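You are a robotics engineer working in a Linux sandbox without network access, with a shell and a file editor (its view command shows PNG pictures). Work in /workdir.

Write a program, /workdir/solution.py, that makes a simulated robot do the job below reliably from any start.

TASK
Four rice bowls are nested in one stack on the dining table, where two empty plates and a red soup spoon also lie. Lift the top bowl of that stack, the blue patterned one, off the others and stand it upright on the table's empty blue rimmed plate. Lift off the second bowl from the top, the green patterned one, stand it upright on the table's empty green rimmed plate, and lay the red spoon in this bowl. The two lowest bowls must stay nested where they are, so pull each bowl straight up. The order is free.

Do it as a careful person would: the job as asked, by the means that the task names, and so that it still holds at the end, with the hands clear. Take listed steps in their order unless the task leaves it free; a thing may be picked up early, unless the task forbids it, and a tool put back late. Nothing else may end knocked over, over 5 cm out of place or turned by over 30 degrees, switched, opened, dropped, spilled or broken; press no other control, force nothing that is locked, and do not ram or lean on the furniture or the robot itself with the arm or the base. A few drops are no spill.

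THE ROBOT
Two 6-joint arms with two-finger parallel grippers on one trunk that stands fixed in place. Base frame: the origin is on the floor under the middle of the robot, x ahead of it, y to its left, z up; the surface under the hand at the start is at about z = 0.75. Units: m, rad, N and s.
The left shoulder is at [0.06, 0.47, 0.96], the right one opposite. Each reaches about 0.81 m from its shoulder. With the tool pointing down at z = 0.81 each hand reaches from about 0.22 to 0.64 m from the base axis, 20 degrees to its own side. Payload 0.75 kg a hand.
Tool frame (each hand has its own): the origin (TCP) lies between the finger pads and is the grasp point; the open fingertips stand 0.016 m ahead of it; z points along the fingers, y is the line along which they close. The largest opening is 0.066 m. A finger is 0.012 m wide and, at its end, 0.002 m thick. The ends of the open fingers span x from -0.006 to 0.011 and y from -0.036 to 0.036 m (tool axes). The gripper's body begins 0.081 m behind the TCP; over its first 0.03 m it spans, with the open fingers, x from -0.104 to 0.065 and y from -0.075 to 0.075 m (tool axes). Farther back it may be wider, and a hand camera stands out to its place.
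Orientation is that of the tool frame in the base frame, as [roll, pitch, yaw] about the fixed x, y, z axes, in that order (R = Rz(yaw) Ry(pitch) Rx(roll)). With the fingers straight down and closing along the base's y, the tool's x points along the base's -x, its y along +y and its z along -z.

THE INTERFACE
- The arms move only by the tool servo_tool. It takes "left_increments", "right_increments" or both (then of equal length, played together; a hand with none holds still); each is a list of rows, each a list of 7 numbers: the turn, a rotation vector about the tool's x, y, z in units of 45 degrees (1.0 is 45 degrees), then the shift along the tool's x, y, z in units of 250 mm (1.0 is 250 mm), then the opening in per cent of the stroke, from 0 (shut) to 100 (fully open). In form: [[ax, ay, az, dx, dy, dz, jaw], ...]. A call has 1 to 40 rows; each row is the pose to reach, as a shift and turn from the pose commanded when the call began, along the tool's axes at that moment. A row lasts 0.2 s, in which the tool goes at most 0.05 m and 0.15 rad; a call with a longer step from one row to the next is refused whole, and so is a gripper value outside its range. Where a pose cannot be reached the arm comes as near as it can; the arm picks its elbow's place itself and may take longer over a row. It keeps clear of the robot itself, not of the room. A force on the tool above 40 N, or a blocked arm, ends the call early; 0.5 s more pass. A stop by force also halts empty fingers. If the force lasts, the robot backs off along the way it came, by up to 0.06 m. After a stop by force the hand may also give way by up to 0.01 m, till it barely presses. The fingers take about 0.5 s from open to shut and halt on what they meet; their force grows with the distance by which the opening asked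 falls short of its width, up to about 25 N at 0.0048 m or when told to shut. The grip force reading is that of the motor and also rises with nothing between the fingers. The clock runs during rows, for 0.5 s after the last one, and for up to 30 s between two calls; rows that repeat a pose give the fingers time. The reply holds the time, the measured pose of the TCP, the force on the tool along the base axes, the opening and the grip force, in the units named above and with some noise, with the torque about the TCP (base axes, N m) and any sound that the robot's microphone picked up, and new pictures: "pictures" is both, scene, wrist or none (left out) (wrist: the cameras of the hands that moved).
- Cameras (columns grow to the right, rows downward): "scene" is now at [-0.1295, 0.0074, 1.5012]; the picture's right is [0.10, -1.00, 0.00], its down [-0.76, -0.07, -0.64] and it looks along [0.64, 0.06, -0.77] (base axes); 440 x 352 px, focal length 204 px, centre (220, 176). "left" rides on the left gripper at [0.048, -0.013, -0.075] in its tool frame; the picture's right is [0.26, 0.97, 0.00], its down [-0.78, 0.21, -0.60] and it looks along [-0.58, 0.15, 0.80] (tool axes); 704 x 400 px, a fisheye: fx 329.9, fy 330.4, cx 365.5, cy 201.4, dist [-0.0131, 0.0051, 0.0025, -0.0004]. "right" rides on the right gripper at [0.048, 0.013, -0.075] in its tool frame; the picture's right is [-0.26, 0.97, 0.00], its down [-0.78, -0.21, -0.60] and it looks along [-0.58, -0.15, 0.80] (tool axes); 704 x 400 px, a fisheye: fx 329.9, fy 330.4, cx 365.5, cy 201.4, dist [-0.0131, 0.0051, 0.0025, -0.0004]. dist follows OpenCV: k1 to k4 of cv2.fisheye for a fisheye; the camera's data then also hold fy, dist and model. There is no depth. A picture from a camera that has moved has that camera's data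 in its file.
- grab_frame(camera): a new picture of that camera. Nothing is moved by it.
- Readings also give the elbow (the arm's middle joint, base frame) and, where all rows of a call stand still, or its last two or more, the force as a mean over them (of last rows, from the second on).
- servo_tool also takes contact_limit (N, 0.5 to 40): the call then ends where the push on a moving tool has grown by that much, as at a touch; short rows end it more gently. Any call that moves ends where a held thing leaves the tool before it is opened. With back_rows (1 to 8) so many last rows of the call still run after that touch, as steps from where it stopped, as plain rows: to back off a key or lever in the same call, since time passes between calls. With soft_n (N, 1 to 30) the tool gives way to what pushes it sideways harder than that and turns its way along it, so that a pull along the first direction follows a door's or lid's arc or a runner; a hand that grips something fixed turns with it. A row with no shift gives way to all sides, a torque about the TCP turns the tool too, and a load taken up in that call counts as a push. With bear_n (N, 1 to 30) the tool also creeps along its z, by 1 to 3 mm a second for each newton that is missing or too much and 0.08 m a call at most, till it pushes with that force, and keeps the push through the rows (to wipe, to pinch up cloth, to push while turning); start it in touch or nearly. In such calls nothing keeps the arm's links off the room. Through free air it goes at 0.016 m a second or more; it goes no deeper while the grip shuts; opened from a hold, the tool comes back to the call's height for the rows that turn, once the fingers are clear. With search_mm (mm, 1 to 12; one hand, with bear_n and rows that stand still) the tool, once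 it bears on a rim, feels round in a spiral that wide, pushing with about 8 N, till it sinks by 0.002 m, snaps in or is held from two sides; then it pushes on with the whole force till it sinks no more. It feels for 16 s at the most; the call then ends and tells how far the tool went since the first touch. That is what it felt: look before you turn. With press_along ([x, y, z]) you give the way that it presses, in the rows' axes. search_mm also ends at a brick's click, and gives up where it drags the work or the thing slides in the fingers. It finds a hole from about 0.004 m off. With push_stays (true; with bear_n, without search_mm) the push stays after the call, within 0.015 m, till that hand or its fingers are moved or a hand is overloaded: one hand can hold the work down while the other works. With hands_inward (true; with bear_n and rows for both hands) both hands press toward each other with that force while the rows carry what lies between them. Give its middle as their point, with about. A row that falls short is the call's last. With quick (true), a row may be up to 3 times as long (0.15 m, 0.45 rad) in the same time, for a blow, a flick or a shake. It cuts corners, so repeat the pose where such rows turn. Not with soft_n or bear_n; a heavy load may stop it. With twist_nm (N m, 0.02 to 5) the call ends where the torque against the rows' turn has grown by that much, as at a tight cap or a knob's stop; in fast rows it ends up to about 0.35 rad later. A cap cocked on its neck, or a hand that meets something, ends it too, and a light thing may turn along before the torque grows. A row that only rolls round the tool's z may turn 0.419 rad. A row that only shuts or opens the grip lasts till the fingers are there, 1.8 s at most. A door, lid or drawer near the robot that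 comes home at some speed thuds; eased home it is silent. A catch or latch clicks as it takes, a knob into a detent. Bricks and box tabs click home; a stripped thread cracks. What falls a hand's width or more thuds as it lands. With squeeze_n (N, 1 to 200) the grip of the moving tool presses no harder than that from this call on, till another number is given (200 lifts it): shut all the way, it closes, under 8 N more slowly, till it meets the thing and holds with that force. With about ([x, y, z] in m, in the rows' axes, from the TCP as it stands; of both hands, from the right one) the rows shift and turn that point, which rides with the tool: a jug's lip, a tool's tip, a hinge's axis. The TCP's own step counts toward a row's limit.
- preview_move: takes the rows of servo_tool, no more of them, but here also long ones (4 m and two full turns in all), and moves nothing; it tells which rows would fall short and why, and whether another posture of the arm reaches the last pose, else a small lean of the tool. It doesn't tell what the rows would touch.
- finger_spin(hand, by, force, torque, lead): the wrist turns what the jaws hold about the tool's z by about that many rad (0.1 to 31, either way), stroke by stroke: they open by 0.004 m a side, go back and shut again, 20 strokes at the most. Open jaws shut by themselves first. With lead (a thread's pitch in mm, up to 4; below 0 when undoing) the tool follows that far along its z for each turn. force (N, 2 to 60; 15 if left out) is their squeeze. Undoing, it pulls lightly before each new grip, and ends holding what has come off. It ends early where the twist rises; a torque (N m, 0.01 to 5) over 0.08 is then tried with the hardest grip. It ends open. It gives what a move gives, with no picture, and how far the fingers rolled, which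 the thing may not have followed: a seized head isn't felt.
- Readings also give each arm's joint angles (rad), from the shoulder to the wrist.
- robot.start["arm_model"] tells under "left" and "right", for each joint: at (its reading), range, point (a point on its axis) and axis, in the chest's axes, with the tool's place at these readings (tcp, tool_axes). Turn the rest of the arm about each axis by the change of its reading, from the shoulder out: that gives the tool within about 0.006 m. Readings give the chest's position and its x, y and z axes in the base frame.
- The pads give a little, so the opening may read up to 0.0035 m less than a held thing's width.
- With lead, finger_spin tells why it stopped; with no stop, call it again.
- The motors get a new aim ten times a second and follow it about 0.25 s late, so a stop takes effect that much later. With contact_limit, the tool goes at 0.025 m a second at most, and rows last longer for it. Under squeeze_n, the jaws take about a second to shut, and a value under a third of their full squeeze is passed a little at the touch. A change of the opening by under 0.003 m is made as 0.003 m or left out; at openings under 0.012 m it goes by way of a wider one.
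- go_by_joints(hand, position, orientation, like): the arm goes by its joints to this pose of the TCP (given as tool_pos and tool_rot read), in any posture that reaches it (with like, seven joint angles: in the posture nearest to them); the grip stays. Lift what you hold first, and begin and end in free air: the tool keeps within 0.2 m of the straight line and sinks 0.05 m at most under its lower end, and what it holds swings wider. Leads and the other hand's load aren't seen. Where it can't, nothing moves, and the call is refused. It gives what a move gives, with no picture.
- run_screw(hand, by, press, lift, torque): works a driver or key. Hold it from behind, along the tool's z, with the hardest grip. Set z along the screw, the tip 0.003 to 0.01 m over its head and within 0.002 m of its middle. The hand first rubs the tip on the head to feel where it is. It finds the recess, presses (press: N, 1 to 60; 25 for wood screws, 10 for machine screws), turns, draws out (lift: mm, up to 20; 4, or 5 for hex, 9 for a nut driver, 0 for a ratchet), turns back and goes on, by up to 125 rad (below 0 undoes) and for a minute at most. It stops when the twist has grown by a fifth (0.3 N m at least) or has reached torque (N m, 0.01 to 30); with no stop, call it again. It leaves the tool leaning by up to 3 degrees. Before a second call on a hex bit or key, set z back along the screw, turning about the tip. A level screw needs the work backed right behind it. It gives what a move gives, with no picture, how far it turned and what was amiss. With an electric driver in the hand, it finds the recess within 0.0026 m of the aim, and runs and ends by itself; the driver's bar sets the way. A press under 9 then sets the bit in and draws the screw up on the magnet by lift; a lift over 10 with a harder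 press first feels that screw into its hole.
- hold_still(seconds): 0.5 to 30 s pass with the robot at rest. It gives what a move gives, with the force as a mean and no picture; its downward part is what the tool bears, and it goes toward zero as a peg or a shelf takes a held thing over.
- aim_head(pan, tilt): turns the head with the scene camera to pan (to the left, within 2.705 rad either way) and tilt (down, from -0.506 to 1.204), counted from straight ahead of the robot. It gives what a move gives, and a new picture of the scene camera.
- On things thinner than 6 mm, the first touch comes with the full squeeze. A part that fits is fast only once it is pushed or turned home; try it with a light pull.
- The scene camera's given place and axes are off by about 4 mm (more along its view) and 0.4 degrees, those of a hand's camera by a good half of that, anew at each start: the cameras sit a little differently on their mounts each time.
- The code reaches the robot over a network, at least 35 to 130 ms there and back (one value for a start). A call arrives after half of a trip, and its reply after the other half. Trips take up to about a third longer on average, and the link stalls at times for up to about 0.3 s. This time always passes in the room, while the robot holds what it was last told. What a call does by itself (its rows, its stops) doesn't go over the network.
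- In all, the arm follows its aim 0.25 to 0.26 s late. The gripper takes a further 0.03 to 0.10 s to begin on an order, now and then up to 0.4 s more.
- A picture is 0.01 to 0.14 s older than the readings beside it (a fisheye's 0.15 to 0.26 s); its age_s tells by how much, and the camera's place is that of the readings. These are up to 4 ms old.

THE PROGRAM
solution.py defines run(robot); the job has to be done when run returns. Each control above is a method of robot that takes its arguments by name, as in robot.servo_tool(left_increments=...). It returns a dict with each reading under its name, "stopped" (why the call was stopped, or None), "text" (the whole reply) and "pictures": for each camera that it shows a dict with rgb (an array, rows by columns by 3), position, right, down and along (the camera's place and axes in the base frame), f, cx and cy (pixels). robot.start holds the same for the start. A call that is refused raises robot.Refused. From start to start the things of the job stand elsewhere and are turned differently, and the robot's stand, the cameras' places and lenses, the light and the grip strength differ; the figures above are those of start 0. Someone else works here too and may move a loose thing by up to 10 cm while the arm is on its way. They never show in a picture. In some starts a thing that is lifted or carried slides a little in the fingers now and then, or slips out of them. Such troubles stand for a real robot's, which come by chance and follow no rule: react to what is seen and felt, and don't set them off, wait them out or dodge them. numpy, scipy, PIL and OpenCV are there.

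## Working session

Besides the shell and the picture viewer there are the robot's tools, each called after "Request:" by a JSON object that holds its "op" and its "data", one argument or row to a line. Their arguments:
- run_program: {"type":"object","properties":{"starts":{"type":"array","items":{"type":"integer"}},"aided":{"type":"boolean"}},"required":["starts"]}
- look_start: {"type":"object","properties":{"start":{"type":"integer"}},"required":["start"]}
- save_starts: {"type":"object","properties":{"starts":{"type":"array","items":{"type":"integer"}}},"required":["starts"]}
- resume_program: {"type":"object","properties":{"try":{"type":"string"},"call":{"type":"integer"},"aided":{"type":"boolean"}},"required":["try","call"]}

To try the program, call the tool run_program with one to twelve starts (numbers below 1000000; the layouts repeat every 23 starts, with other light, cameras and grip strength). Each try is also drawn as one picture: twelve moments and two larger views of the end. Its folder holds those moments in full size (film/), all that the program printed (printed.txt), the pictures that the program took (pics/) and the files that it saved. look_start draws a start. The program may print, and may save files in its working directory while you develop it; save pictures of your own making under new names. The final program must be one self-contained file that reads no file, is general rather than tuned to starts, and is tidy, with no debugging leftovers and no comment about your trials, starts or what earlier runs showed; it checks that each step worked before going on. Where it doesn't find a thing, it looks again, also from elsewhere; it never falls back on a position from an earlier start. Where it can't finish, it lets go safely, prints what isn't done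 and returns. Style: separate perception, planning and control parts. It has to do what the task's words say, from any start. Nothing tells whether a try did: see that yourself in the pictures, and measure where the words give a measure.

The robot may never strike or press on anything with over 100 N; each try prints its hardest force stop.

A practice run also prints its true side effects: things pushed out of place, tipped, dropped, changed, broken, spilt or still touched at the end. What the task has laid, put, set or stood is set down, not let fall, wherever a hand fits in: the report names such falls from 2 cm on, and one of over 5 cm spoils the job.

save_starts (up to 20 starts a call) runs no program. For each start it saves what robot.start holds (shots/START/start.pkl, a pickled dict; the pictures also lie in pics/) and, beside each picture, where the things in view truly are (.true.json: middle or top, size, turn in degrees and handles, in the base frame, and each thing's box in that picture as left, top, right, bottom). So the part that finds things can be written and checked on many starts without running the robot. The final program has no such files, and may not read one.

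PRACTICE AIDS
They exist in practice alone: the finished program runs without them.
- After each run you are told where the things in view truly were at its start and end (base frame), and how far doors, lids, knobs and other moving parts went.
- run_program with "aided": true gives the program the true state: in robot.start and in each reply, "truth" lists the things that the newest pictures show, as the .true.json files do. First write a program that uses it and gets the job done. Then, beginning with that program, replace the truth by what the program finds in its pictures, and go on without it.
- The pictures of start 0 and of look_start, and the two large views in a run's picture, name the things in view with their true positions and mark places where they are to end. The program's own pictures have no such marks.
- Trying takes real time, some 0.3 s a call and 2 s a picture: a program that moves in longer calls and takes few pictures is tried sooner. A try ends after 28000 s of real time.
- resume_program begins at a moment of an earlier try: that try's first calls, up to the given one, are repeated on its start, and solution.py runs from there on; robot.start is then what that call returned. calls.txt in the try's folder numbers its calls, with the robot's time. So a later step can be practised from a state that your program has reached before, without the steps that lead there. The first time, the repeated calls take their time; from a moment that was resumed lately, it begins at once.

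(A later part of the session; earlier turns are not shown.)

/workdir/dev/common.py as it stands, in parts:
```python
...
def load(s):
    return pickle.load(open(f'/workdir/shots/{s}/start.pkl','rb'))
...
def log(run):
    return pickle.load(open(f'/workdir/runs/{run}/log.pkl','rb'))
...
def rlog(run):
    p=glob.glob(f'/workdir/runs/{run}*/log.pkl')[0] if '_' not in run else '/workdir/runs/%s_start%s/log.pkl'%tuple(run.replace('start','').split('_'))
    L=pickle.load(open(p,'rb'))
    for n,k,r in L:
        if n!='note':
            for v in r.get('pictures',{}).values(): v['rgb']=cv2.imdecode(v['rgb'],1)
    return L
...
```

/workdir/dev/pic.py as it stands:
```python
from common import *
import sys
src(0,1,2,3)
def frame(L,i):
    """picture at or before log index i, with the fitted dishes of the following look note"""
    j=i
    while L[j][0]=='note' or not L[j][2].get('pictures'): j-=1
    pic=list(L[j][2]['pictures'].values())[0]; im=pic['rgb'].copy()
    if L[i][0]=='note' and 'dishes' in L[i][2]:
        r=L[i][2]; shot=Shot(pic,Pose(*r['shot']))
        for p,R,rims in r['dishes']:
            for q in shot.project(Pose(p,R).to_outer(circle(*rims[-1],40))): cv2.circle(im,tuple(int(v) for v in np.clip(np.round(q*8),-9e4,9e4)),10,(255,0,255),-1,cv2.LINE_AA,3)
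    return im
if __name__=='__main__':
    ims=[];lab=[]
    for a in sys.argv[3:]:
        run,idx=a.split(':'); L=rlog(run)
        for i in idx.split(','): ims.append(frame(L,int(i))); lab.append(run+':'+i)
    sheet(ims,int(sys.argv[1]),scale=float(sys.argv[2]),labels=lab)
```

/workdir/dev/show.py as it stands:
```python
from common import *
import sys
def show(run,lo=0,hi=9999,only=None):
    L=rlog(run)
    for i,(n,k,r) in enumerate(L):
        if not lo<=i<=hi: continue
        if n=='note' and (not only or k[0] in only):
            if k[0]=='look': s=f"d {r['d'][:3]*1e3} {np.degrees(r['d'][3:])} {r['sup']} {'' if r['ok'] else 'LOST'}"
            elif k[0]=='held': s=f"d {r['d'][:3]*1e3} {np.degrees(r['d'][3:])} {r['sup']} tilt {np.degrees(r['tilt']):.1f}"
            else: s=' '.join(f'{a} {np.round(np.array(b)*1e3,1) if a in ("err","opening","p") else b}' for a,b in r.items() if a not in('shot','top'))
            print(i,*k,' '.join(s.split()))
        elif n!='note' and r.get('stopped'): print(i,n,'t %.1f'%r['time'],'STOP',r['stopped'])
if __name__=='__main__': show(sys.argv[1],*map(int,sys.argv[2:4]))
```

View /workdir/runs/035_start41/film.png

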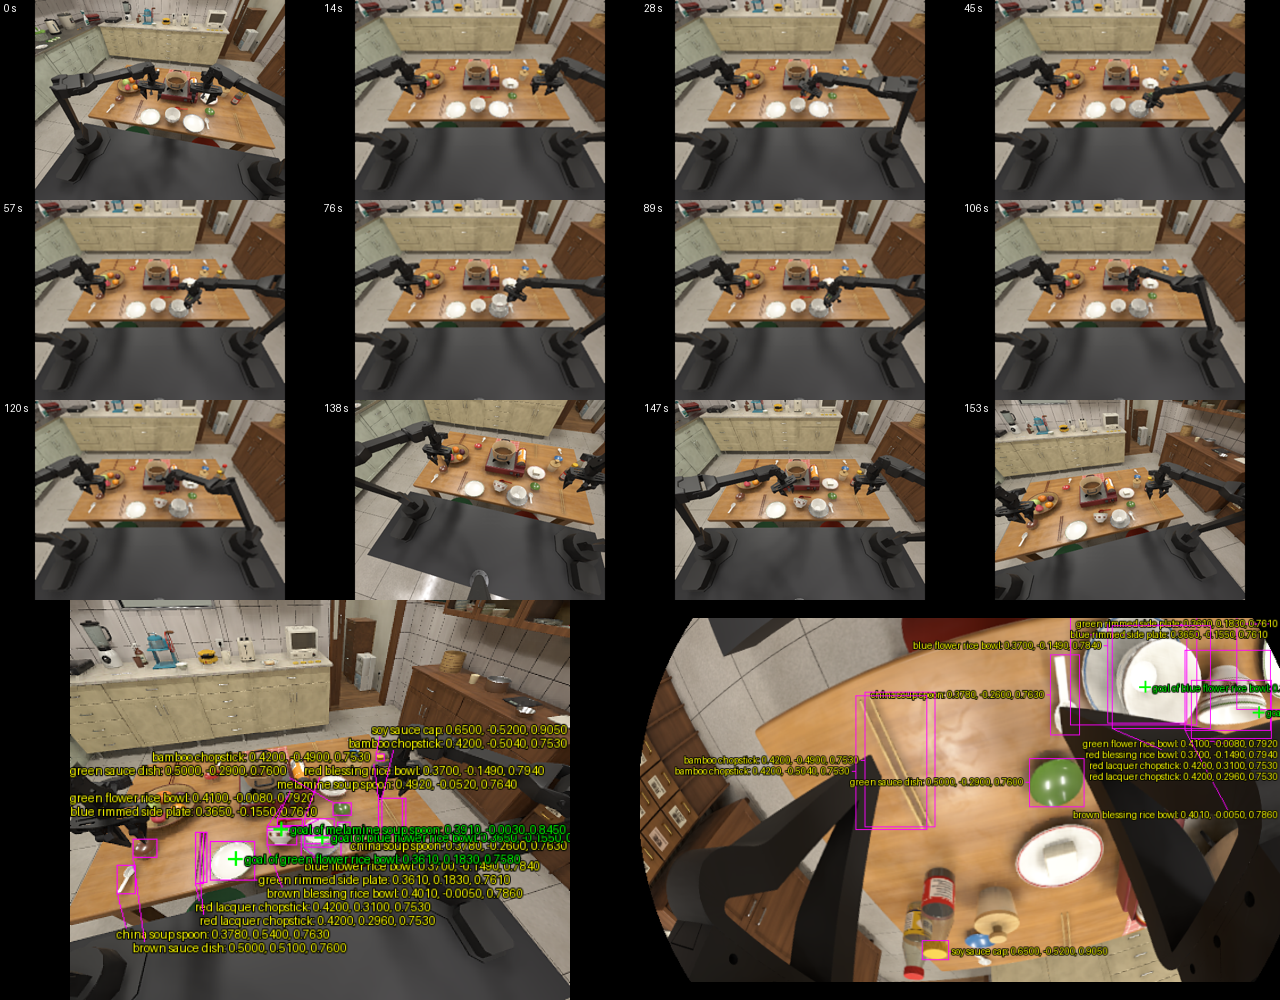

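```bash
cd /workdir/dev && cat > t4.py <<'EOF'
from common import *
import sys
np.set_printoptions(precision=3,suppress=True)
L=rlog(sys.argv[1]); side=sys.argv[2]
for i in range(int(sys.argv[3]),int(sys.argv[4])):
    n,k,r=L[i]
    if n=='servo_tool':
        rows=np.array(list(k.values())[0])
        print(i,list(k)[0][0],len(rows),'last',rows[-1][:3]*45,rows[-1][3:6]*250,'t %.1f'%r['time'],np.array(r[side+'_tool_pos']),np.array(r[side+'_tool_rot']),'F',r[side+'_wrist_force'],'op',r[side+'_opening'],r['stopped'] and r['stopped'][:60], [l for l in r['text'].split('\n') if 'sound' in l.lower()])
    elif n=='note' and k[0]=='look': print(i,'look hand',r['hand'][0],r['hand'][1][:,2],r['hand'][1][:,1],'top',r['pos'][0])
EOF
OMP_NUM_THREADS=1 python3 t4.py 035_41 right 100 130; OMP_NUM_THREADS=1 python3 pic.py 2 0.9 035_41:102,114,117,128
```

```text
100 r 5 last [ 0.812 -1.668 -0.355] [-7.567 -5.473 31.954] t 96.3 [ 0.491 -0.07   0.805] [-3.103  0.189 -1.614] F [-18.4, -17.0, 2.4] op 0.0317 None []
102 look hand [ 0.482 -0.051  0.805] [ 0.06   0.2   -0.978] [-0.997  0.057 -0.05 ] top [0.363 0.017 0.817]
104 r 7 last [-0.217  0.465  0.284] [ 3.839  2.908 24.611] t 98.6 [ 0.491 -0.066  0.781] [-3.098  0.194 -1.614] F [-4.3, -5.5, 4.0] op 0.0317 None []
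105 r 5 last [-0.531  0.64   0.358] [ 3.288  2.121 13.023] t 100.2 [ 0.489 -0.067  0.768] [-3.112  0.18  -1.625] F [-20.3, -19.3, 5.1] op 0.0317 None []
107 r 3 last [0. 0. 0.] [0. 0. 0.] t 101.6 [ 0.489 -0.068  0.768] [-3.108  0.176 -1.625] F [-7.7, -9.6, 5.3] op 0.0198 None []
108 r 3 last [0. 0. 0.] [0. 0. 0.] t 103.0 [ 0.49  -0.067  0.767] [-3.107  0.18  -1.627] F [-18.3, -15.6, 4.1] op 0.0107 None []
110 r 5 last [ 0.493 -0.16  -0.056] [  1.001  -0.724 -45.062] t 104.6 [ 0.483 -0.076  0.79 ] [-3.121  0.164 -1.625] F [19.0, 17.8, -6.5] op 0.0107 None []
111 r 5 last [ 1.191 -2.063 -0.235] [ -6.842  -5.32  -80.598] t 106.2 [ 0.483 -0.087  0.866] [-3.115  0.185 -1.619] F [-3.5, -2.2, -7.9] op 0.0107 None []
112 r 12 last [ -2.515  19.435 -49.831] [-57.653 103.588  12.869] t 109.2 [ 0.389 -0.02   0.883] [-3.112 -0.187 -0.775] F [-15.7, -25.8, -3.9] op 0.0018 None []
114 look hand [ 0.376 -0.002  0.884] [ 0.177 -0.085 -0.981] [-0.684 -0.727 -0.06 ] top [0.359 0.015 0.817]
115 r 5 last [-1.576 -0.318  1.039] [-7.167  3.943 42.516] t 111.0 [ 0.389 -0.02   0.848] [-3.124 -0.183 -0.784] F [1.5, 3.0, 10.4] op 0.0018 None []
117 look hand [ 0.375 -0.002  0.849] [ 0.165 -0.092 -0.982] [-0.692 -0.72  -0.049] top [0.36  0.015 0.817]
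118 r 8 last [-0.256  0.144  0.111] [-6.796  0.436 37.213] t 113.5 [ 0.403 -0.022  0.834] [-3.089 -0.197 -0.803] F [7.9, 3.7, 22.1] op 0.0018 None []
119 r 6 last [-1.978 -0.718 -0.827] [-14.778   9.854  20.567] t 115.5 [ 0.398 -0.017  0.828] [-3.08  -0.185 -0.812] F [9.0, 12.6, 3.5] op 0.0018 stopped in row 6 (right hand): the force on the tool passed  []
120 r 2 last [-0.09  -0.335  0.052] [  2.388  -0.978 -19.113] t 116.6 [ 0.395 -0.019  0.833] [-3.108 -0.185 -0.806] F [-5.0, -7.8, -6.5] op 0.0018 None []
121 r 12 last [ -0.444 -17.514  49.119] [102.695 -32.833  10.619] t 119.6 [ 0.488 -0.069  0.842] [-3.116  0.176 -1.644] F [22.4, 19.6, -1.9] op 0.0018 None []
122 r 14 last [-0.997  1.232 -0.168] [20.632  5.266 92.785] t 123.0 [ 0.493 -0.068  0.779] [-3.107  0.187 -1.644] F [-14.2, -12.1, 10.6] op 0.0018 None []
123 r 3 last [0. 0. 0.] [0. 0. 0.] t 124.8 [ 0.493 -0.068  0.779] [-3.107  0.185 -1.643] F [3.5, 2.3, 0.6] op 0.0338 None []
124 r 7 last [ 1.926 -1.602 -0.127] [-20.663  -9.617 -83.823] t 126.8 [ 0.495 -0.068  0.828] [-3.11   0.178 -1.651] F [-3.3, -3.5, -9.1] op 0.0338 None []
125 r 4 last [-0.003  0.001 -0.026] [ -6.632   2.342 -67.903] t 128.3 [ 0.489 -0.073  0.896] [-3.109  0.18  -1.651] F [-2.5, -3.6, -9.4] op 0.0338 None []
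126 r 8 last [-0.971 12.382 27.49 ] [  4.593 162.42  -43.494] t 130.5 [ 0.328 -0.07   0.939] [ 3.138 -0.018 -2.126] F [12.5, 18.7, -1.1] op 0.0658 None []
128 look hand [ 0.317 -0.055  0.942] [ 0.016  0.018 -1.   ] [-0.851  0.525 -0.004] top [0.36  0.015 0.817]
```

View /workdir/dev/v.png

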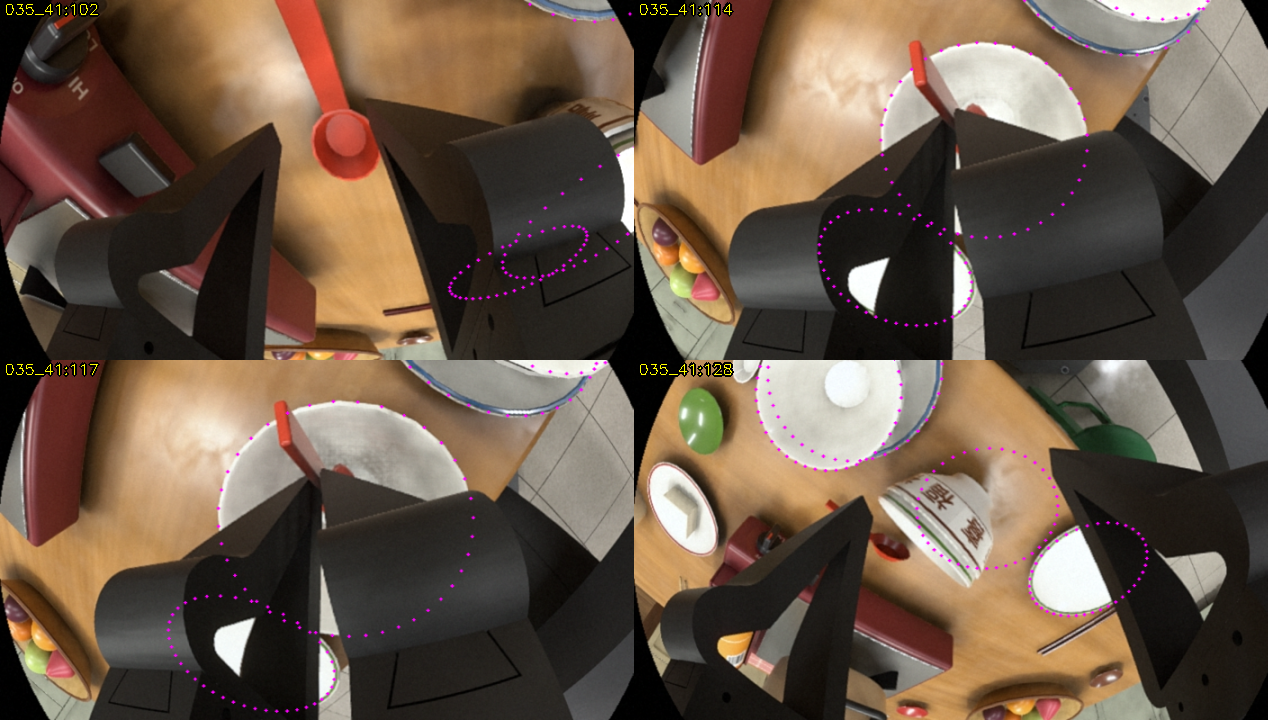

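```bash
cd /workdir/dev && cat > t5.py <<'EOF'
from common import *
import sys,os
np.set_printoptions(precision=1,suppress=True)
for d in sorted(glob.glob('/workdir/runs/03[2-9]*/log.pkl')):
    L=pickle.load(open(d,'rb')); run=d.split('/')[-2]
    for i,(n,k,r) in enumerate(L):
        if n=='note' and k[0]=='lay':
            j=i-1
            while L[j][0]=='servo_tool': j-=1
            side=L[j][1][1]
            jj=j
            while L[jj][0]!='servo_tool': jj-=1
            z=[L[jj][2][side+'_tool_pos'][2]]+[L[m][2][side+'_tool_pos'][2] for m in range(j+1,i)]
            F=[L[jj][2][side+'_wrist_force'][2]]+[L[m][2][side+'_wrist_force'][2] for m in range(j+1,i)]
            print(run,side[0],'op %.1f'%(1e3*L[i-1][2][side+'_opening']),'dz',np.diff(z)*1e3,'Fz',F,'err',r['err']*1e3)
EOF
OMP_NUM_THREADS=1 python3 t5.py;  OMP_NUM_THREADS=1 python3 show.py 035_55 | grep -v ' look \| survey \| rims ' | cut -c1-200
```

```text
032_start12 l op 10.9 dz [-30.8] Fz [3.7, 5.3] err [ 1.7 -3.2  4.4]
032_start15 l op 10.7 dz [-31.2] Fz [1.7, 5.0] err [3.6 0.7 3.4]
032_start16 l op 10.8 dz [-31.6] Fz [4.4, 4.4] err [-0.8 -2.1  0.2]
032_start17 l op 10.7 dz [-33.5] Fz [6.4, 7.2] err [ 1.8 -2.   3.5]
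032_start18 r op 10.7 dz [-27.5] Fz [-0.2, 5.0] err [3.8 1.7 4.9]
032_start20 l op 10.9 dz [-38.8] Fz [5.6, 6.7] err [-1.9 -0.3 -0.8]
032_start21 l op 10.6 dz [-32.5] Fz [4.4, 5.8] err [1.7 2.  2. ]
033_start11 l op 10.6 dz [-37.2] Fz [5.4, 4.2] err [-1.8 -0.5 -0. ]
033_start12 l op 10.7 dz [-33.1] Fz [4.4, 6.2] err [ 1.2 -4.   2.5]
033_start18 r op 10.7 dz [-31.7  -3. ] Fz [0.1, 4.4, 9.0] err [2.7 1.1 0.1]
033_start19 l op 9.7 dz [-32.4] Fz [1.2, 2.9] err [2.  0.1 2.1]
033_start24 l op 10.9 dz [-31.7  -0.8] Fz [-0.1, 4.9, 6.0] err [-0.4 -1.8  2.7]
033_start37 l op 10.9 dz [-31.1  -0.3] Fz [4.1, 7.1, 9.6] err [1.1 1.5 2.5]
034_start2 l op 9.5 dz [-40.3] Fz [4.8, 4.6] err [ 1.7 -3.7  2.1]
034_start7 r op 10.8 dz [-36.3  -4.6] Fz [-0.3, 4.6, 3.3] err [-1.   1.1 -0.8]
035_start45 r op 9.9 dz [-32.] Fz [3.2, 8.6] err [4.2 1.6 4.6]
035_start46 l op 10.9 dz [-40.8] Fz [4.4, 4.9] err [ 1.8 -3.6  2.9]
035_start47 l op 11.1 dz [-29.2  -0.2  -0.2] Fz [5.2, 12.8, 14.8, 17.0] err [-0.3 -3.   4.4]
035_start51 r op 11.2 dz [-28.9  -1.4] Fz [5.4, 8.4, 13.7] err [0.1 1.8 2.2]
035_start55 l op 10.9 dz [-35.5] Fz [5.1, 7.4] err [-1.4  0.7  2. ]
035_start60 l op 10.9 dz [-38.1] Fz [4.3, 8.0] err [ 2.6 -2.1  0.8]
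035_start66 l op 10.9 dz [-36.] Fz [5.8, 5.4] err [-0.3 -1.7 -0.2]
4 stove sup (64, 82) p [619.1 23.1 750. ]
8 plate green 
14 plate blue 
20 bands ['blue', 'red', 'green', 'brown'] 
36 pinch err [-0.1 -0.6 -1.1]
39 shut err [-0.1 -0.4 -1.5] opening 3.1
41 carry yaw 0
47 set err [3.2 2.2 5.8]
55 rests sup (83, 83) err [ 1.1 0.9 41.7]
69 pinch err [-0.5 0. 1.2]
72 shut err [ 0.2 -1.1 -0.6] opening 3.1
74 carry yaw 0
80 set err [1.2 1.2 5.8]
88 rests sup (95, 95) err [0. 0. 0.]
91 spoon q [('S', 96, 96), ('O', 62, 96)] kind S p [533.7 52.1 750. ] yaw -114 err [0.1 0.2 0.1]
92 plan left cost 1.21
98 spoon q [('S', 96, 96), ('O', 57, 96)] kind S p [535.2 48.1 750. ] yaw -115 err [-0.3 -1.7 -1.3]
102 spoon q [('S', 85, 86), ('O', 40, 87)] kind S p [535.4 49.4 750. ] yaw -115 err [ 0.2 0.4 -0.3]
106 spoon q [('S', 64, 64), ('O', 29, 76)] kind S p [536.2 50. 750. ] yaw -115 err [0.5 0.4 0.5]
109 spoon at err [-0.5 1.2 -0.2]
112 spoon shut err [-1.5 0.6 0.5] opening 11.2
122 lay err [-1.4 0.7 2. ]
130 red area area 1640
144 pinch err [ 0.2 -0.4 0.6]
147 shut err [ 0.7 -0.3 0.4] opening 2.8
149 carry yaw 0
155 set err [0. 0.6 0.6]
163 rests sup (73, 80) err [-0.4 1.4 41.7]
167 red area area 1592
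183 pinch err [-0.2 0.4 1.2]
186 shut err [-0.8 -0. 0.4] opening 2.8
188 carry yaw 0
189 servo_tool t 175.3 STOP stopped in row 5 (right hand): the held thing left the tool; the commanded pose is now the measured one
214 fallen p [ 410.6 -112.5 824.5] tilt 0 nested True
228 pinch err [-1. -1.1 -0.5]
231 shut err [-0.9 -0.3 -1.1] opening 3.1
233 carry yaw 0
234 servo_tool t 228.5 STOP stopped in row 4 (right hand): the held thing left the tool; the commanded pose is now the measured one
259 fallen p [ 408.1 -122.5 823.5] tilt 0 nested True
273 pinch err [-0.3 -0.8 0.4]
276 shut err [ 0.7 -0.9 0.3] opening 2.8
278 carry yaw 0
279 servo_tool t 282.4 STOP stopped in row 14 (right hand): the held thing left the tool; the commanded pose is now the measured one
```

View /workdir/runs/035_start55/film.png

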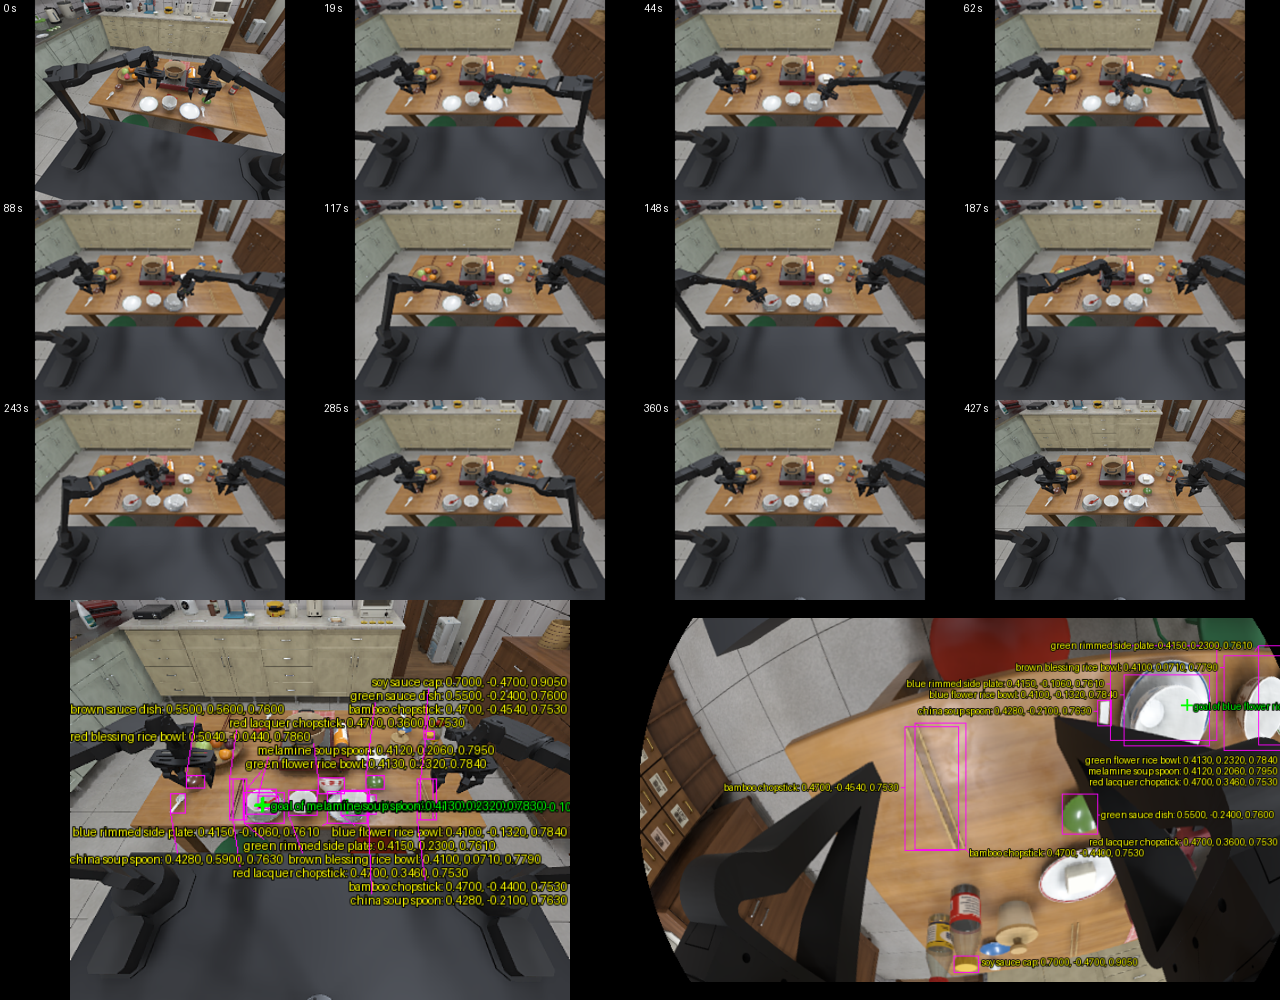

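```bash
cd /workdir/dev && cat r11.py; cat > t6.py <<'EOF'
from common import *
import sys,os
np.set_printoptions(precision=3,suppress=True)
tot=0
for d in sorted(glob.glob('/workdir/runs/0*/log.pkl')):
    run=d.split('/')[-2]
    if int(run[:3])<12: continue
    try: L=pickle.load(open(d,'rb'))
    except Exception: continue
    nc=0; ev=[]; last=None; t0=None
    for i,(n,k,r) in enumerate(L):
        if n=='note' and k[0] in('shut','loose shut','spoon shut'):
            nc+=1; last=k[0]; j=i
            while L[j][0]=='note': j-=1
            t0=L[j][2]['time']
        if n=='servo_tool' and r.get('stopped') and 'left the tool' in r['stopped']:
            side=list(k)[0].split('_')[0]
            ev.append('[%s#%d %s +%.1fs %s/%d z%.3f]'%(last,nc,side[0],r['time']-(t0 or 0),r['stopped'].split()[3],len(list(k.values())[0]),r[side+'_tool_pos'][2]))
    print(run,nc,*ev)
EOF
OMP_NUM_THREADS=1 python3 t6.py
```

```text
from common import *
import sys
np.set_printoptions(precision=3)
for run in sys.argv[1:]:
    L=rlog(run)
    for i,(n,k,r) in enumerate(L):
        if n=='note' and k[0]=='carry':
            out=[]
            for j in (i-1,i+1):
                rep=L[j][2]
                if L[j][0]=='note': continue
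                t=[t for t in rep.get('truth',[]) if 'rice bowl' in t['name']]
                if t:
                    t=max(t,key=lambda t:t['tilt']); out.append((t['name'][:4],t['tilt'],t['foot_top_z']))
            print(run,i,out)
012_start0 0
013_start0 0
014_start0 0
015_start0 1
016_start0 2
017_start1 3
017_start2 4
017_start3 4
017_start4 2 [shut#2 r +6.0s 6/8 z0.904]
017_start5 1 [shut#1 r +4.0s 5/6 z0.916]
017_start6 4
018_start0 4
019_start4 1
019_start5 1 [shut#1 r +75.3s 4/4 z0.870]
020_start10 0
021_start13 4
021_start8 4
022_start0 2
022_start5 2 [shut#2 r +7.2s 4/5 z0.969]
022_start7 2
023_start0 5
023_start7 2
023_start9 2
024_start14 5
024_start19 5
024_start7 5
024_start9 1 [shut#1 r +3.8s 4/17 z0.910]
027_start23 1
027_start24 1
027_start25 1
027_start26 1
027_start27 1
027_start28 1
027_start29 1
027_start30 1 [shut#1 r +3.6s 5/13 z0.915]
027_start31 2
027_start32 2
027_start33 1 [shut#1 r +3.5s 4/16 z0.919]
027_start34 2
028_start23 2
028_start24 2
028_start25 2
028_start27 2
028_start28 2
028_start31 5
029_start23 5
029_start24 3
029_start26 6
029_start29 3
030_start23 13 [loose shut#5 l +3.6s 5/21 z0.886] [loose shut#6 l +3.5s 4/21 z0.887]
030_start24 3
030_start26 12
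030_start29 5 [shut#2 r +4.1s 6/16 z0.909] [shut#5 r +4.4s 7/13 z0.898]
031_start24 13
031_start26 12
031_start29 16 [shut#4 r +8.2s 7/7 z0.978] [shut#8 l +2.0s 6/7 z0.864]
032_start11 5
032_start12 9
032_start15 5
032_start16 5
032_start17 5
032_start18 7 [spoon shut#4 r +3.7s 5/5 z0.841]
032_start20 6 [shut#4 l +3.6s 4/15 z0.895]
032_start21 5
033_start11 5
033_start12 6 [shut#4 l +3.7s 4/16 z0.906]
033_start18 7 [shut#1 r +5.6s 12/17 z0.891] [shut#3 r +7.5s 5/7 z0.858]
033_start19 5
033_start24 5
033_start37 5
034_start18 3 [shut#1 r +2.9s 7/7 z0.865] [shut#3 r +5.2s 10/13 z0.907]
034_start2 5
034_start22 2
034_start7 7
035_start41 3
035_start45 5
035_start46 5
035_start47 5
035_start51 5
035_start55 7 [shut#5 r +4.0s 5/14 z0.910] [shut#6 r +3.8s 4/14 z0.902] [shut#7 r +5.8s 14/15 z0.899]
035_start60 5
035_start66 6 [shut#2 r +8.0s 7/7 z0.839]
```

```bash
cd /workdir/dev && cat > t7.py <<'EOF'
from common import *
import sys,os
np.set_printoptions(precision=1,suppress=True)
for d in sorted(glob.glob('/workdir/runs/03[2-9]*/log.pkl')):
    run=d.split('/')[-2]
    L=pickle.load(open(d,'rb')); out=[]
    for i,(n,k,r) in enumerate(L):
        if n=='note' and k[0]=='shut':
            side=list(L[i-1][1])[0].split('_')[0]
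            s='%s e%+.1f F%.0f:'%(side[0],r['err'][2]*1e3,L[i-1][2][side+'_gripper_force'])
            for n2,k2,r2 in L[i-1:i+9]:
                if n2=='note' and k2[0]=='set': break
                if n2=='servo_tool':
                    s+=' %.1f'%(r2[side+'_opening']*1e3)
                    if r2['stopped']: s+=' SLIP'; break
            out.append(s)
    print(run[:3]+run[9:],' | '.join(out))
EOF
OMP_NUM_THREADS=1 python3 t7.py
```

```text
03211 r e-0.7 F33: 2.6 2.6 2.6 2.6 2.6 | r e-0.6 F33: 2.6 2.6 2.6 2.6 2.6 | l e-0.7 F33: 2.6 2.6 2.6 2.6 2.6 | r e+0.8 F33: 2.6 2.6 2.6 2.6 2.6
03212 r e-0.3 F32: 2.7 2.6 2.6 2.6 2.6 | r e-0.2 F32: 2.7 2.6 2.6 2.6 2.6 | l e-2.6 F32: 5.8 33.7 33.7 33.7 33.7 | l e-1.4 F32: 2.7 2.6 2.6 2.6 2.7 | r e-1.7 F25: 0.0 34.0 34.0 34.0 34.0 | r e-8.2 F25: 0.0 34.0 34.0 34.0 34.0 | r e-1.5 F25: 0.0 34.0 34.0 34.0 34.0 | r e-0.1 F25: 0.0 34.0 34.0 34.0 34.0
03215 r e-1.8 F33: 2.7 2.5 2.5 2.5 2.5 | r e+0.2 F33: 2.7 2.5 2.5 2.5 2.7 | l e-2.1 F34: 3.2 2.5 2.5 2.5 2.5 | r e+0.5 F33: 2.7 2.5 2.5 2.5 2.5
03216 r e-1.1 F33: 3.0 2.7 2.7 2.7 2.7 | r e+0.2 F33: 2.7 2.7 2.7 2.7 2.7 | l e-0.5 F33: 2.7 2.7 2.7 2.7 2.7 | r e+0.2 F34: 2.7 2.7 2.7 2.7 2.7
03217 r e-0.9 F34: 2.7 2.5 2.5 2.5 2.5 | r e-1.5 F33: 2.9 2.5 2.5 2.5 2.7 | l e+0.7 F33: 2.7 2.5 2.5 2.5 2.5 | r e-0.1 F33: 2.7 2.5 2.5 2.5 2.5
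03218 r e-0.8 F32: 2.6 2.6 2.6 2.6 2.6 | r e-0.4 F32: 3.0 2.6 2.6 2.6 2.6 | l e-0.2 F32: 2.6 2.6 2.6 2.6 2.6 | r e-1.0 F31: 3.0 2.6 2.6 2.6 2.6 | r e-0.2 F32: 3.0 2.6 2.6 2.6 2.6
03220 r e-0.2 F21: 2.9 2.8 2.8 2.8 2.8 | r e-0.6 F21: 3.0 2.8 2.8 2.8 2.8 | l e-0.6 F21: 2.9 2.8 0.0 SLIP | l e-1.1 F21: 3.0 2.8 2.8 2.8 2.8 | r e-0.8 F21: 2.9 2.8 2.8 2.8 2.8
03221 r e+0.2 F23: 2.9 2.9 2.9 2.9 2.9 | r e-0.1 F23: 2.9 2.9 2.9 2.9 2.9 | l e-0.4 F23: 2.9 2.9 2.9 2.9 2.9 | r e+0.5 F23: 2.9 2.9 2.9 2.9 2.9
03311 r e-0.3 F33: 2.6 2.6 2.6 2.6 2.6 | r e-0.7 F33: 2.6 2.6 2.6 2.6 2.6 | l e+0.5 F33: 2.6 2.6 2.6 2.6 2.6 | r e+0.9 F33: 2.6 2.6 2.6 2.6 2.6
03312 r e-0.8 F32: 2.7 2.6 2.6 2.6 2.6 | r e-0.2 F32: 2.7 2.6 2.6 2.6 2.6 | l e-0.2 F32: 2.7 2.6 0.0 SLIP | l e-0.4 F32: 2.7 2.6 2.6 2.6 2.7 | r e-0.0 F32: 2.7 2.6 2.6 2.6 2.6
03318 r e+0.2 F32: 3.0 2.6 0.0 SLIP | r e+0.5 F32: 2.6 2.6 2.6 0.0 SLIP | r e+0.1 F32: 3.0 2.6 2.6 2.6 2.6 | l e-0.2 F32: 3.0 2.6 2.6 2.6 2.6 | r e-0.3 F32: 2.6 2.6 2.6 2.6 2.6
03319 r e-0.1 F32: 2.7 2.5 2.5 2.5 2.7 | r e-1.0 F32: 2.7 2.5 2.5 2.5 2.7 | l e-0.2 F32: 2.7 2.5 2.5 2.5 2.5 | r e+0.3 F32: 2.7 2.5 2.5 2.5 2.5
03324 r e-1.0 F33: 2.7 2.7 2.7 2.7 2.7 | r e-2.5 F32: 3.1 2.7 2.7 2.7 2.7 | l e-0.9 F33: 2.7 2.7 2.7 2.7 2.7 | r e+0.8 F33: 2.7 2.7 2.7 2.7 2.7
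03337 r e-0.4 F26: 2.8 2.8 2.8 2.8 2.8 | r e-1.2 F26: 3.0 2.8 2.8 2.8 2.8 | l e+0.7 F26: 2.8 2.8 2.8 2.8 2.8 | r e-0.4 F27: 2.8 2.8 2.8 2.8 2.8
03418 r e+0.3 F31: 3.0 0.0 SLIP | r e-0.4 F32: 2.6 2.6 2.6 2.6 2.6 | r e+0.2 F32: 2.6 2.6 0.0 SLIP
0342 r e-1.0 F33: 2.7 2.5 2.5 2.5 2.5 | r e+0.9 F33: 2.7 2.5 2.5 2.5 2.5
03422 r e+0.4 F32: 2.6 2.6 2.6 2.6 2.6 | r e+0.7 F32: 2.6 2.6 2.6 2.6 2.6
0347 r e-0.9 F30: 2.7 2.7 2.7 2.7 2.7 | r e+0.4 F30: 2.7 2.7 2.7 2.7 2.7
03541 r e-1.2 F33: 2.9 2.6 2.6 2.6 2.6 | r e+0.5 F33: 2.6 2.6 2.6 2.6 2.6
03545 r e+0.7 F33: 2.6 2.6 2.6 2.6 2.6 | r e-0.9 F33: 2.9 2.6 2.6 2.6 2.6 | l e+0.3 F33: 2.9 2.6 2.4 2.6 2.6 | r e+0.4 F33: 2.6 2.6 2.6 2.6 2.6
03546 r e-1.3 F26: 2.9 2.7 2.7 2.7 2.7 | r e-0.1 F26: 2.7 2.7 2.7 2.7 2.7 | l e+0.3 F26: 2.7 2.7 2.7 2.7 2.7 | r e+0.2 F26: 2.7 2.7 2.7 2.7 2.7
03547 r e-1.1 F24: 3.0 3.0 3.0 3.0 3.0 | r e-1.1 F24: 3.0 3.0 2.6 3.0 3.0 | l e-0.5 F24: 3.0 3.0 3.0 3.0 3.0 | r e-1.9 F24: 3.0 3.0 3.0 3.0 3.0
03551 r e-0.0 F22: 2.9 2.9 2.9 2.9 2.9 | r e-0.2 F22: 2.9 2.9 2.9 2.9 2.9 | l e-0.5 F22: 2.9 2.9 2.9 2.9 2.9 | r e-0.7 F22: 2.9 2.9 2.9 2.9 2.9
03555 r e-1.5 F22: 3.1 2.8 2.8 2.8 2.8 | r e-0.6 F22: 3.1 2.8 2.8 2.8 2.8 | l e+0.4 F22: 2.8 2.8 2.8 2.8 2.8 | r e+0.4 F22: 2.8 2.8 0.0 SLIP | r e-1.1 F22: 3.1 2.8 0.0 SLIP | r e+0.3 F22: 2.8 2.8 0.0 SLIP
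03560 r e+0.1 F33: 2.5 2.5 2.5 2.5 2.5 | r e-1.3 F33: 2.9 2.5 2.5 2.5 2.5 | l e-0.2 F33: 2.7 2.5 2.5 2.5 2.5 | r e-0.3 F33: 2.7 2.5 2.5 2.5 2.5
03566 r e+0.1 F33: 2.8 2.6 2.6 2.6 2.6 | r e+0.5 F33: 2.8 2.6 2.6 0.0 SLIP | r e-1.0 F33: 2.8 2.6 2.6 2.6 2.6 | l e-1.0 F34: 2.8 2.6 2.6 2.6 2.6 | r e+0.9 F33: 2.8 2.6 2.5 2.6 2.6
```

```bash
cd /workdir/dev && OMP_NUM_THREADS=1 python3 show.py 035_55 279 400 | grep -v ' rims ' | cut -c1-160 | head -14; python3 - <<'EOF'
from common import *
np.set_printoptions(precision=3)
L=rlog('035_55')
idx=[i for i,(n,k,r) in enumerate(L) if n=='note' and k[0]=='survey' and i>279]
print(idx)
for i,(n,k,r) in enumerate(L):
    if n=='note' and k[0]=='rims' and i>279:
        print(i,r['near'])
        for s,p,R in sorted(r['rims'],key=lambda x:-x[0])[:4]: print('   ',round(s,2),p,R[:,2])
EOF
OMP_NUM_THREADS=1 python3 pic.py 3 0.6 035_55:$(python3 - <<'EOF'
from common import *
L=rlog('035_55')
print(','.join([str(i) for i,(n,k,r) in enumerate(L) if n=='note' and k[0]=='survey' and i>279][:6]))
EOF
)
```

```text
279 servo_tool t 282.4 STOP stopped in row 14 (right hand): the held thing left the tool; the commanded pose is now the measured one
286 survey left d [ 0. 0. -0. 0. -0. 0.] sup [(93, 113), (0, 0)]
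289 survey left d [-0. -0. -0. -0. 0. 0.] sup [(66, 76), (48, 49)]
292 survey left d [ 0. 0. 0. -0. 0. 0.] sup [(101, 106), (75, 79)]
296 survey right d [ 0. 0. -0. 0. 0. 0.] sup [(103, 109), (62, 67)]
299 survey right d [-0. 0. -0. 0. 0. 0.] sup [(102, 107), (38, 45)]
302 survey right d [-0. 0. 0. 0. 0. 0.] sup [(94, 103), (76, 105)]
309 survey left d [-0. -0. -0. 0. 0. 0.] sup [(78, 103), (50, 50)]
312 survey left d [ 0. -0. 0. 0. -0. -0.] sup [(39, 52), (62, 62)]
315 survey left d [ 0. 0. 0. -0. -0. 0.] sup [(62, 62), (114, 114)]
319 survey right d [ 0. -0. -0. -0. -0. -0.] sup [(90, 94), (70, 70)]
322 survey right d [-0. 0. -0. 0. -0. -0.] sup [(55, 60), (38, 62)]
325 survey right d [-0. 0. 0. 0. 0. 0.] sup [(43, 47), (78, 108)]
332 survey left d [-0. 0. 0. 0. 0. 0.] sup [(82, 98), (0, 0)]
[286, 289, 292, 296, 299, 302, 309, 312, 315, 319, 322, 325, 332, 335, 338, 342, 345, 348, 355, 358, 361, 365, 368, 371]
303 [ 0.412 -0.028  0.753]
    0.61 [0.411 0.078 0.806] [-0.013 -0.003  1.   ]
    0.55 [ 0.411 -0.124  0.812] [0.002 0.01  1.   ]
    0.23 [ 0.421 -0.104  0.802] [0.252 0.593 0.765]
    0.2 [ 0.45  -0.07   0.804] [ 0.664 -0.566  0.488]
326 [0.413 0.063 0.75 ]
    0.83 [0.411 0.077 0.808] [ 0.006 -0.003  1.   ]
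    0.42 [ 0.411 -0.124  0.814] [0.006 0.015 1.   ]
    0.35 [0.414 0.237 0.813] [ 0.005 -0.     1.   ]
    0.18 [ 0.425 -0.118  0.805] [0.241 0.267 0.933]
349 [ 0.41  -0.12   0.755]
    0.66 [ 0.412 -0.123  0.813] [0.004 0.008 1.   ]
    0.17 [ 0.446 -0.114  0.814] [ 0.591 -0.054  0.805]
    0.16 [ 0.433 -0.071  0.805] [ 0.177 -0.813  0.554]
    0.14 [ 0.448 -0.071  0.801] [ 0.56  -0.608  0.563]
372 [ 0.412 -0.01   0.752]
    0.68 [0.411 0.079 0.807] [-0.009 -0.003  1.   ]
    0.59 [ 0.411 -0.124  0.812] [-0.007  0.016  1.   ]
    0.2 [0.414 0.1   0.841] [0.546 0.23  0.806]
    0.17 [ 0.448 -0.069  0.809] [ 0.632 -0.539  0.556]
```

View /workdir/dev/v.png

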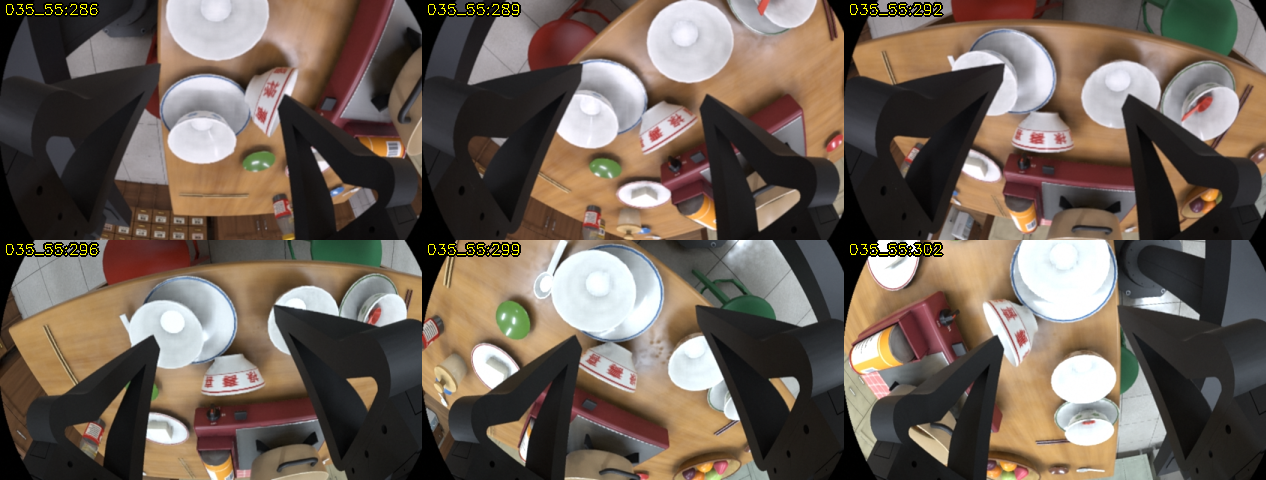

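```bash
cd /workdir/dev && cat > t8.py <<'EOF'
from common import *
import sys,os
np.set_printoptions(precision=1,suppress=True)
for d in sorted(glob.glob('/workdir/runs/03[1-4]*/log.pkl')):
    run=d.split('/')[-2]
    L=pickle.load(open(d,'rb')); out=[]
    for i,(n,k,r) in enumerate(L):
        if n=='note' and k[0]=='carry' and L[i+1][0]=='servo_tool' and not L[i+1][2]['stopped'] and L[i+2][0]=='grab_frame':
            side=list(L[i+1][1])[0].split('_')[0]
            T=[t for t in L[i+2][2].get('truth',[]) if 'rice bowl' in t['name']]
            if not T: continue
            t=max(T,key=lambda t:t['centre'][2]); p=np.array(t['centre'])
            below=[u['centre'][2]+.0284 for u in T if u is not t and np.hypot(*(np.array(u['centre'])-p)[:2])<.03]
            floor=max(below) if below else .7705
            out.append('%s%s tilt%.0f clear %.0f'%(t['name'][0],'B' if below else 'P',t['tilt'],1e3*(t['foot_top_z'][0]-floor)))
    print(run[:3]+run[9:],' | '.join(out))
EOF
OMP_NUM_THREADS=1 python3 t8.py; cat x/e11.py
```

```text
03124 bP tilt1 clear 15 | bB tilt2 clear 10 | bP tilt3 clear 11 | bB tilt4 clear 4 | bP tilt5 clear 6 | bB tilt3 clear 6 | bP tilt6 clear -2
03126 bP tilt3 clear 6 | bB tilt4 clear 1 | bP tilt2 clear 1 | bB tilt4 clear -2 | bP tilt1 clear 14 | bB tilt3 clear 5 | bB tilt4 clear 5 | bP tilt3 clear 21
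03129 bB tilt6 clear 5 | bP tilt6 clear 3 | bP tilt4 clear -1 | bB tilt4 clear 4 | bP tilt4 clear 4 | bB tilt6 clear -3 | bP tilt3 clear 9 | bB tilt2 clear 6 | bP tilt6 clear 5
03211 bP tilt1 clear 17 | rB tilt1 clear 15 | gP tilt1 clear 16 | rB tilt4 clear 3
03212 bP tilt6 clear -4 | rB tilt4 clear 1 | gP tilt2 clear 16
03215 bP tilt2 clear 10 | rB tilt1 clear 12 | gP tilt2 clear 12 | rB tilt2 clear 7
03216 bP tilt1 clear 16 | rB tilt1 clear 17 | gP tilt2 clear 15 | rB tilt3 clear 3
03217 bP tilt1 clear 14 | rB tilt1 clear 15 | gP tilt1 clear 17 | rB tilt3 clear 5
03218 bP tilt1 clear 15 | rB tilt1 clear 14 | gP tilt2 clear 14 | rB tilt6 clear -13 | bP tilt2 clear 10
03220 bP tilt6 clear -1 | rB tilt7 clear -3 | gP tilt3 clear 7 | rB tilt3 clear 4
03221 bP tilt2 clear 13 | rB tilt1 clear 12 | gP tilt2 clear 15 | rB tilt3 clear 6
03311 bP tilt2 clear 16 | rB tilt1 clear 23 | gP tilt2 clear 17 | rB tilt4 clear 12
03312 bP tilt2 clear 15 | rB tilt2 clear 17 | gP tilt2 clear 16 | rB tilt2 clear 19
03318 bP tilt3 clear 4 | rB tilt6 clear 13 | rB tilt3 clear 19 | gP tilt2 clear 14 | rB tilt3 clear 13
03319 bP tilt1 clear 17 | rB tilt1 clear 25 | gP tilt2 clear 18 | rB tilt3 clear 16
03324 bP tilt1 clear 17 | rB tilt2 clear 22 | gP tilt2 clear 15 | rB tilt2 clear 19
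03337 bP tilt2 clear 16 | rB tilt1 clear 24 | gP tilt3 clear 12 | rB tilt3 clear 13
03418 bP tilt4 clear 6
0342 bP tilt1 clear 16 | rB tilt1 clear 24
03422 bP tilt2 clear 12 | rB tilt2 clear 18
0347 bP tilt2 clear 17 | rB tilt1 clear 24

_set_bowl = Workplace.set_bowl
def set_bowl(self, arm, base):
    at, self.drop = getattr(self, "drop", None), None
    if at is None: return _set_bowl(self, arm, base)
    held = arm.load.pose; start = (arm.pose @ held).p
    path = plan_carrying(arm, base, self.dishes)[1]
    k = min(range(len(path)), key=lambda i: abs(level_distance((path[i] @ held).p, start) - at))
    goal = path[k].shifted(unit((path[-1].p - path[0].p) * [1, 1, 0]) * (at - level_distance((path[k] @ held).p, start)))
    arm.move(path[0], *path[:max(k, 1)], goal)
    note('drop', at=(arm.pose @ held).p, off=round(at * 1000))
    arm.release(0.012)
    raise Slip("test")
Workplace.set_bowl = set_bowl
def do(self):
    place = self.place; place.prepare(); self.read_plates(self.find_dishes())
    rng = np.random.default_rng(int(1e4 * abs(place.robot.start["left_tool_pos"][0])))
    for k in range(4):
        plate = self.plates["blue" if k % 2 == 0 else "green"]; arm = self.arm_for(plate)
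        place.drop = rng.choice([rng.uniform(0.025, 0.045), rng.uniform(0.075, 0.1)])
        bowl = place.move_bowl(arm, self.stack, plate)
        if k < 3: place.move_bowl(arm, bowl, self.stack)
    self.to_do.clear()
Job.do = do
```

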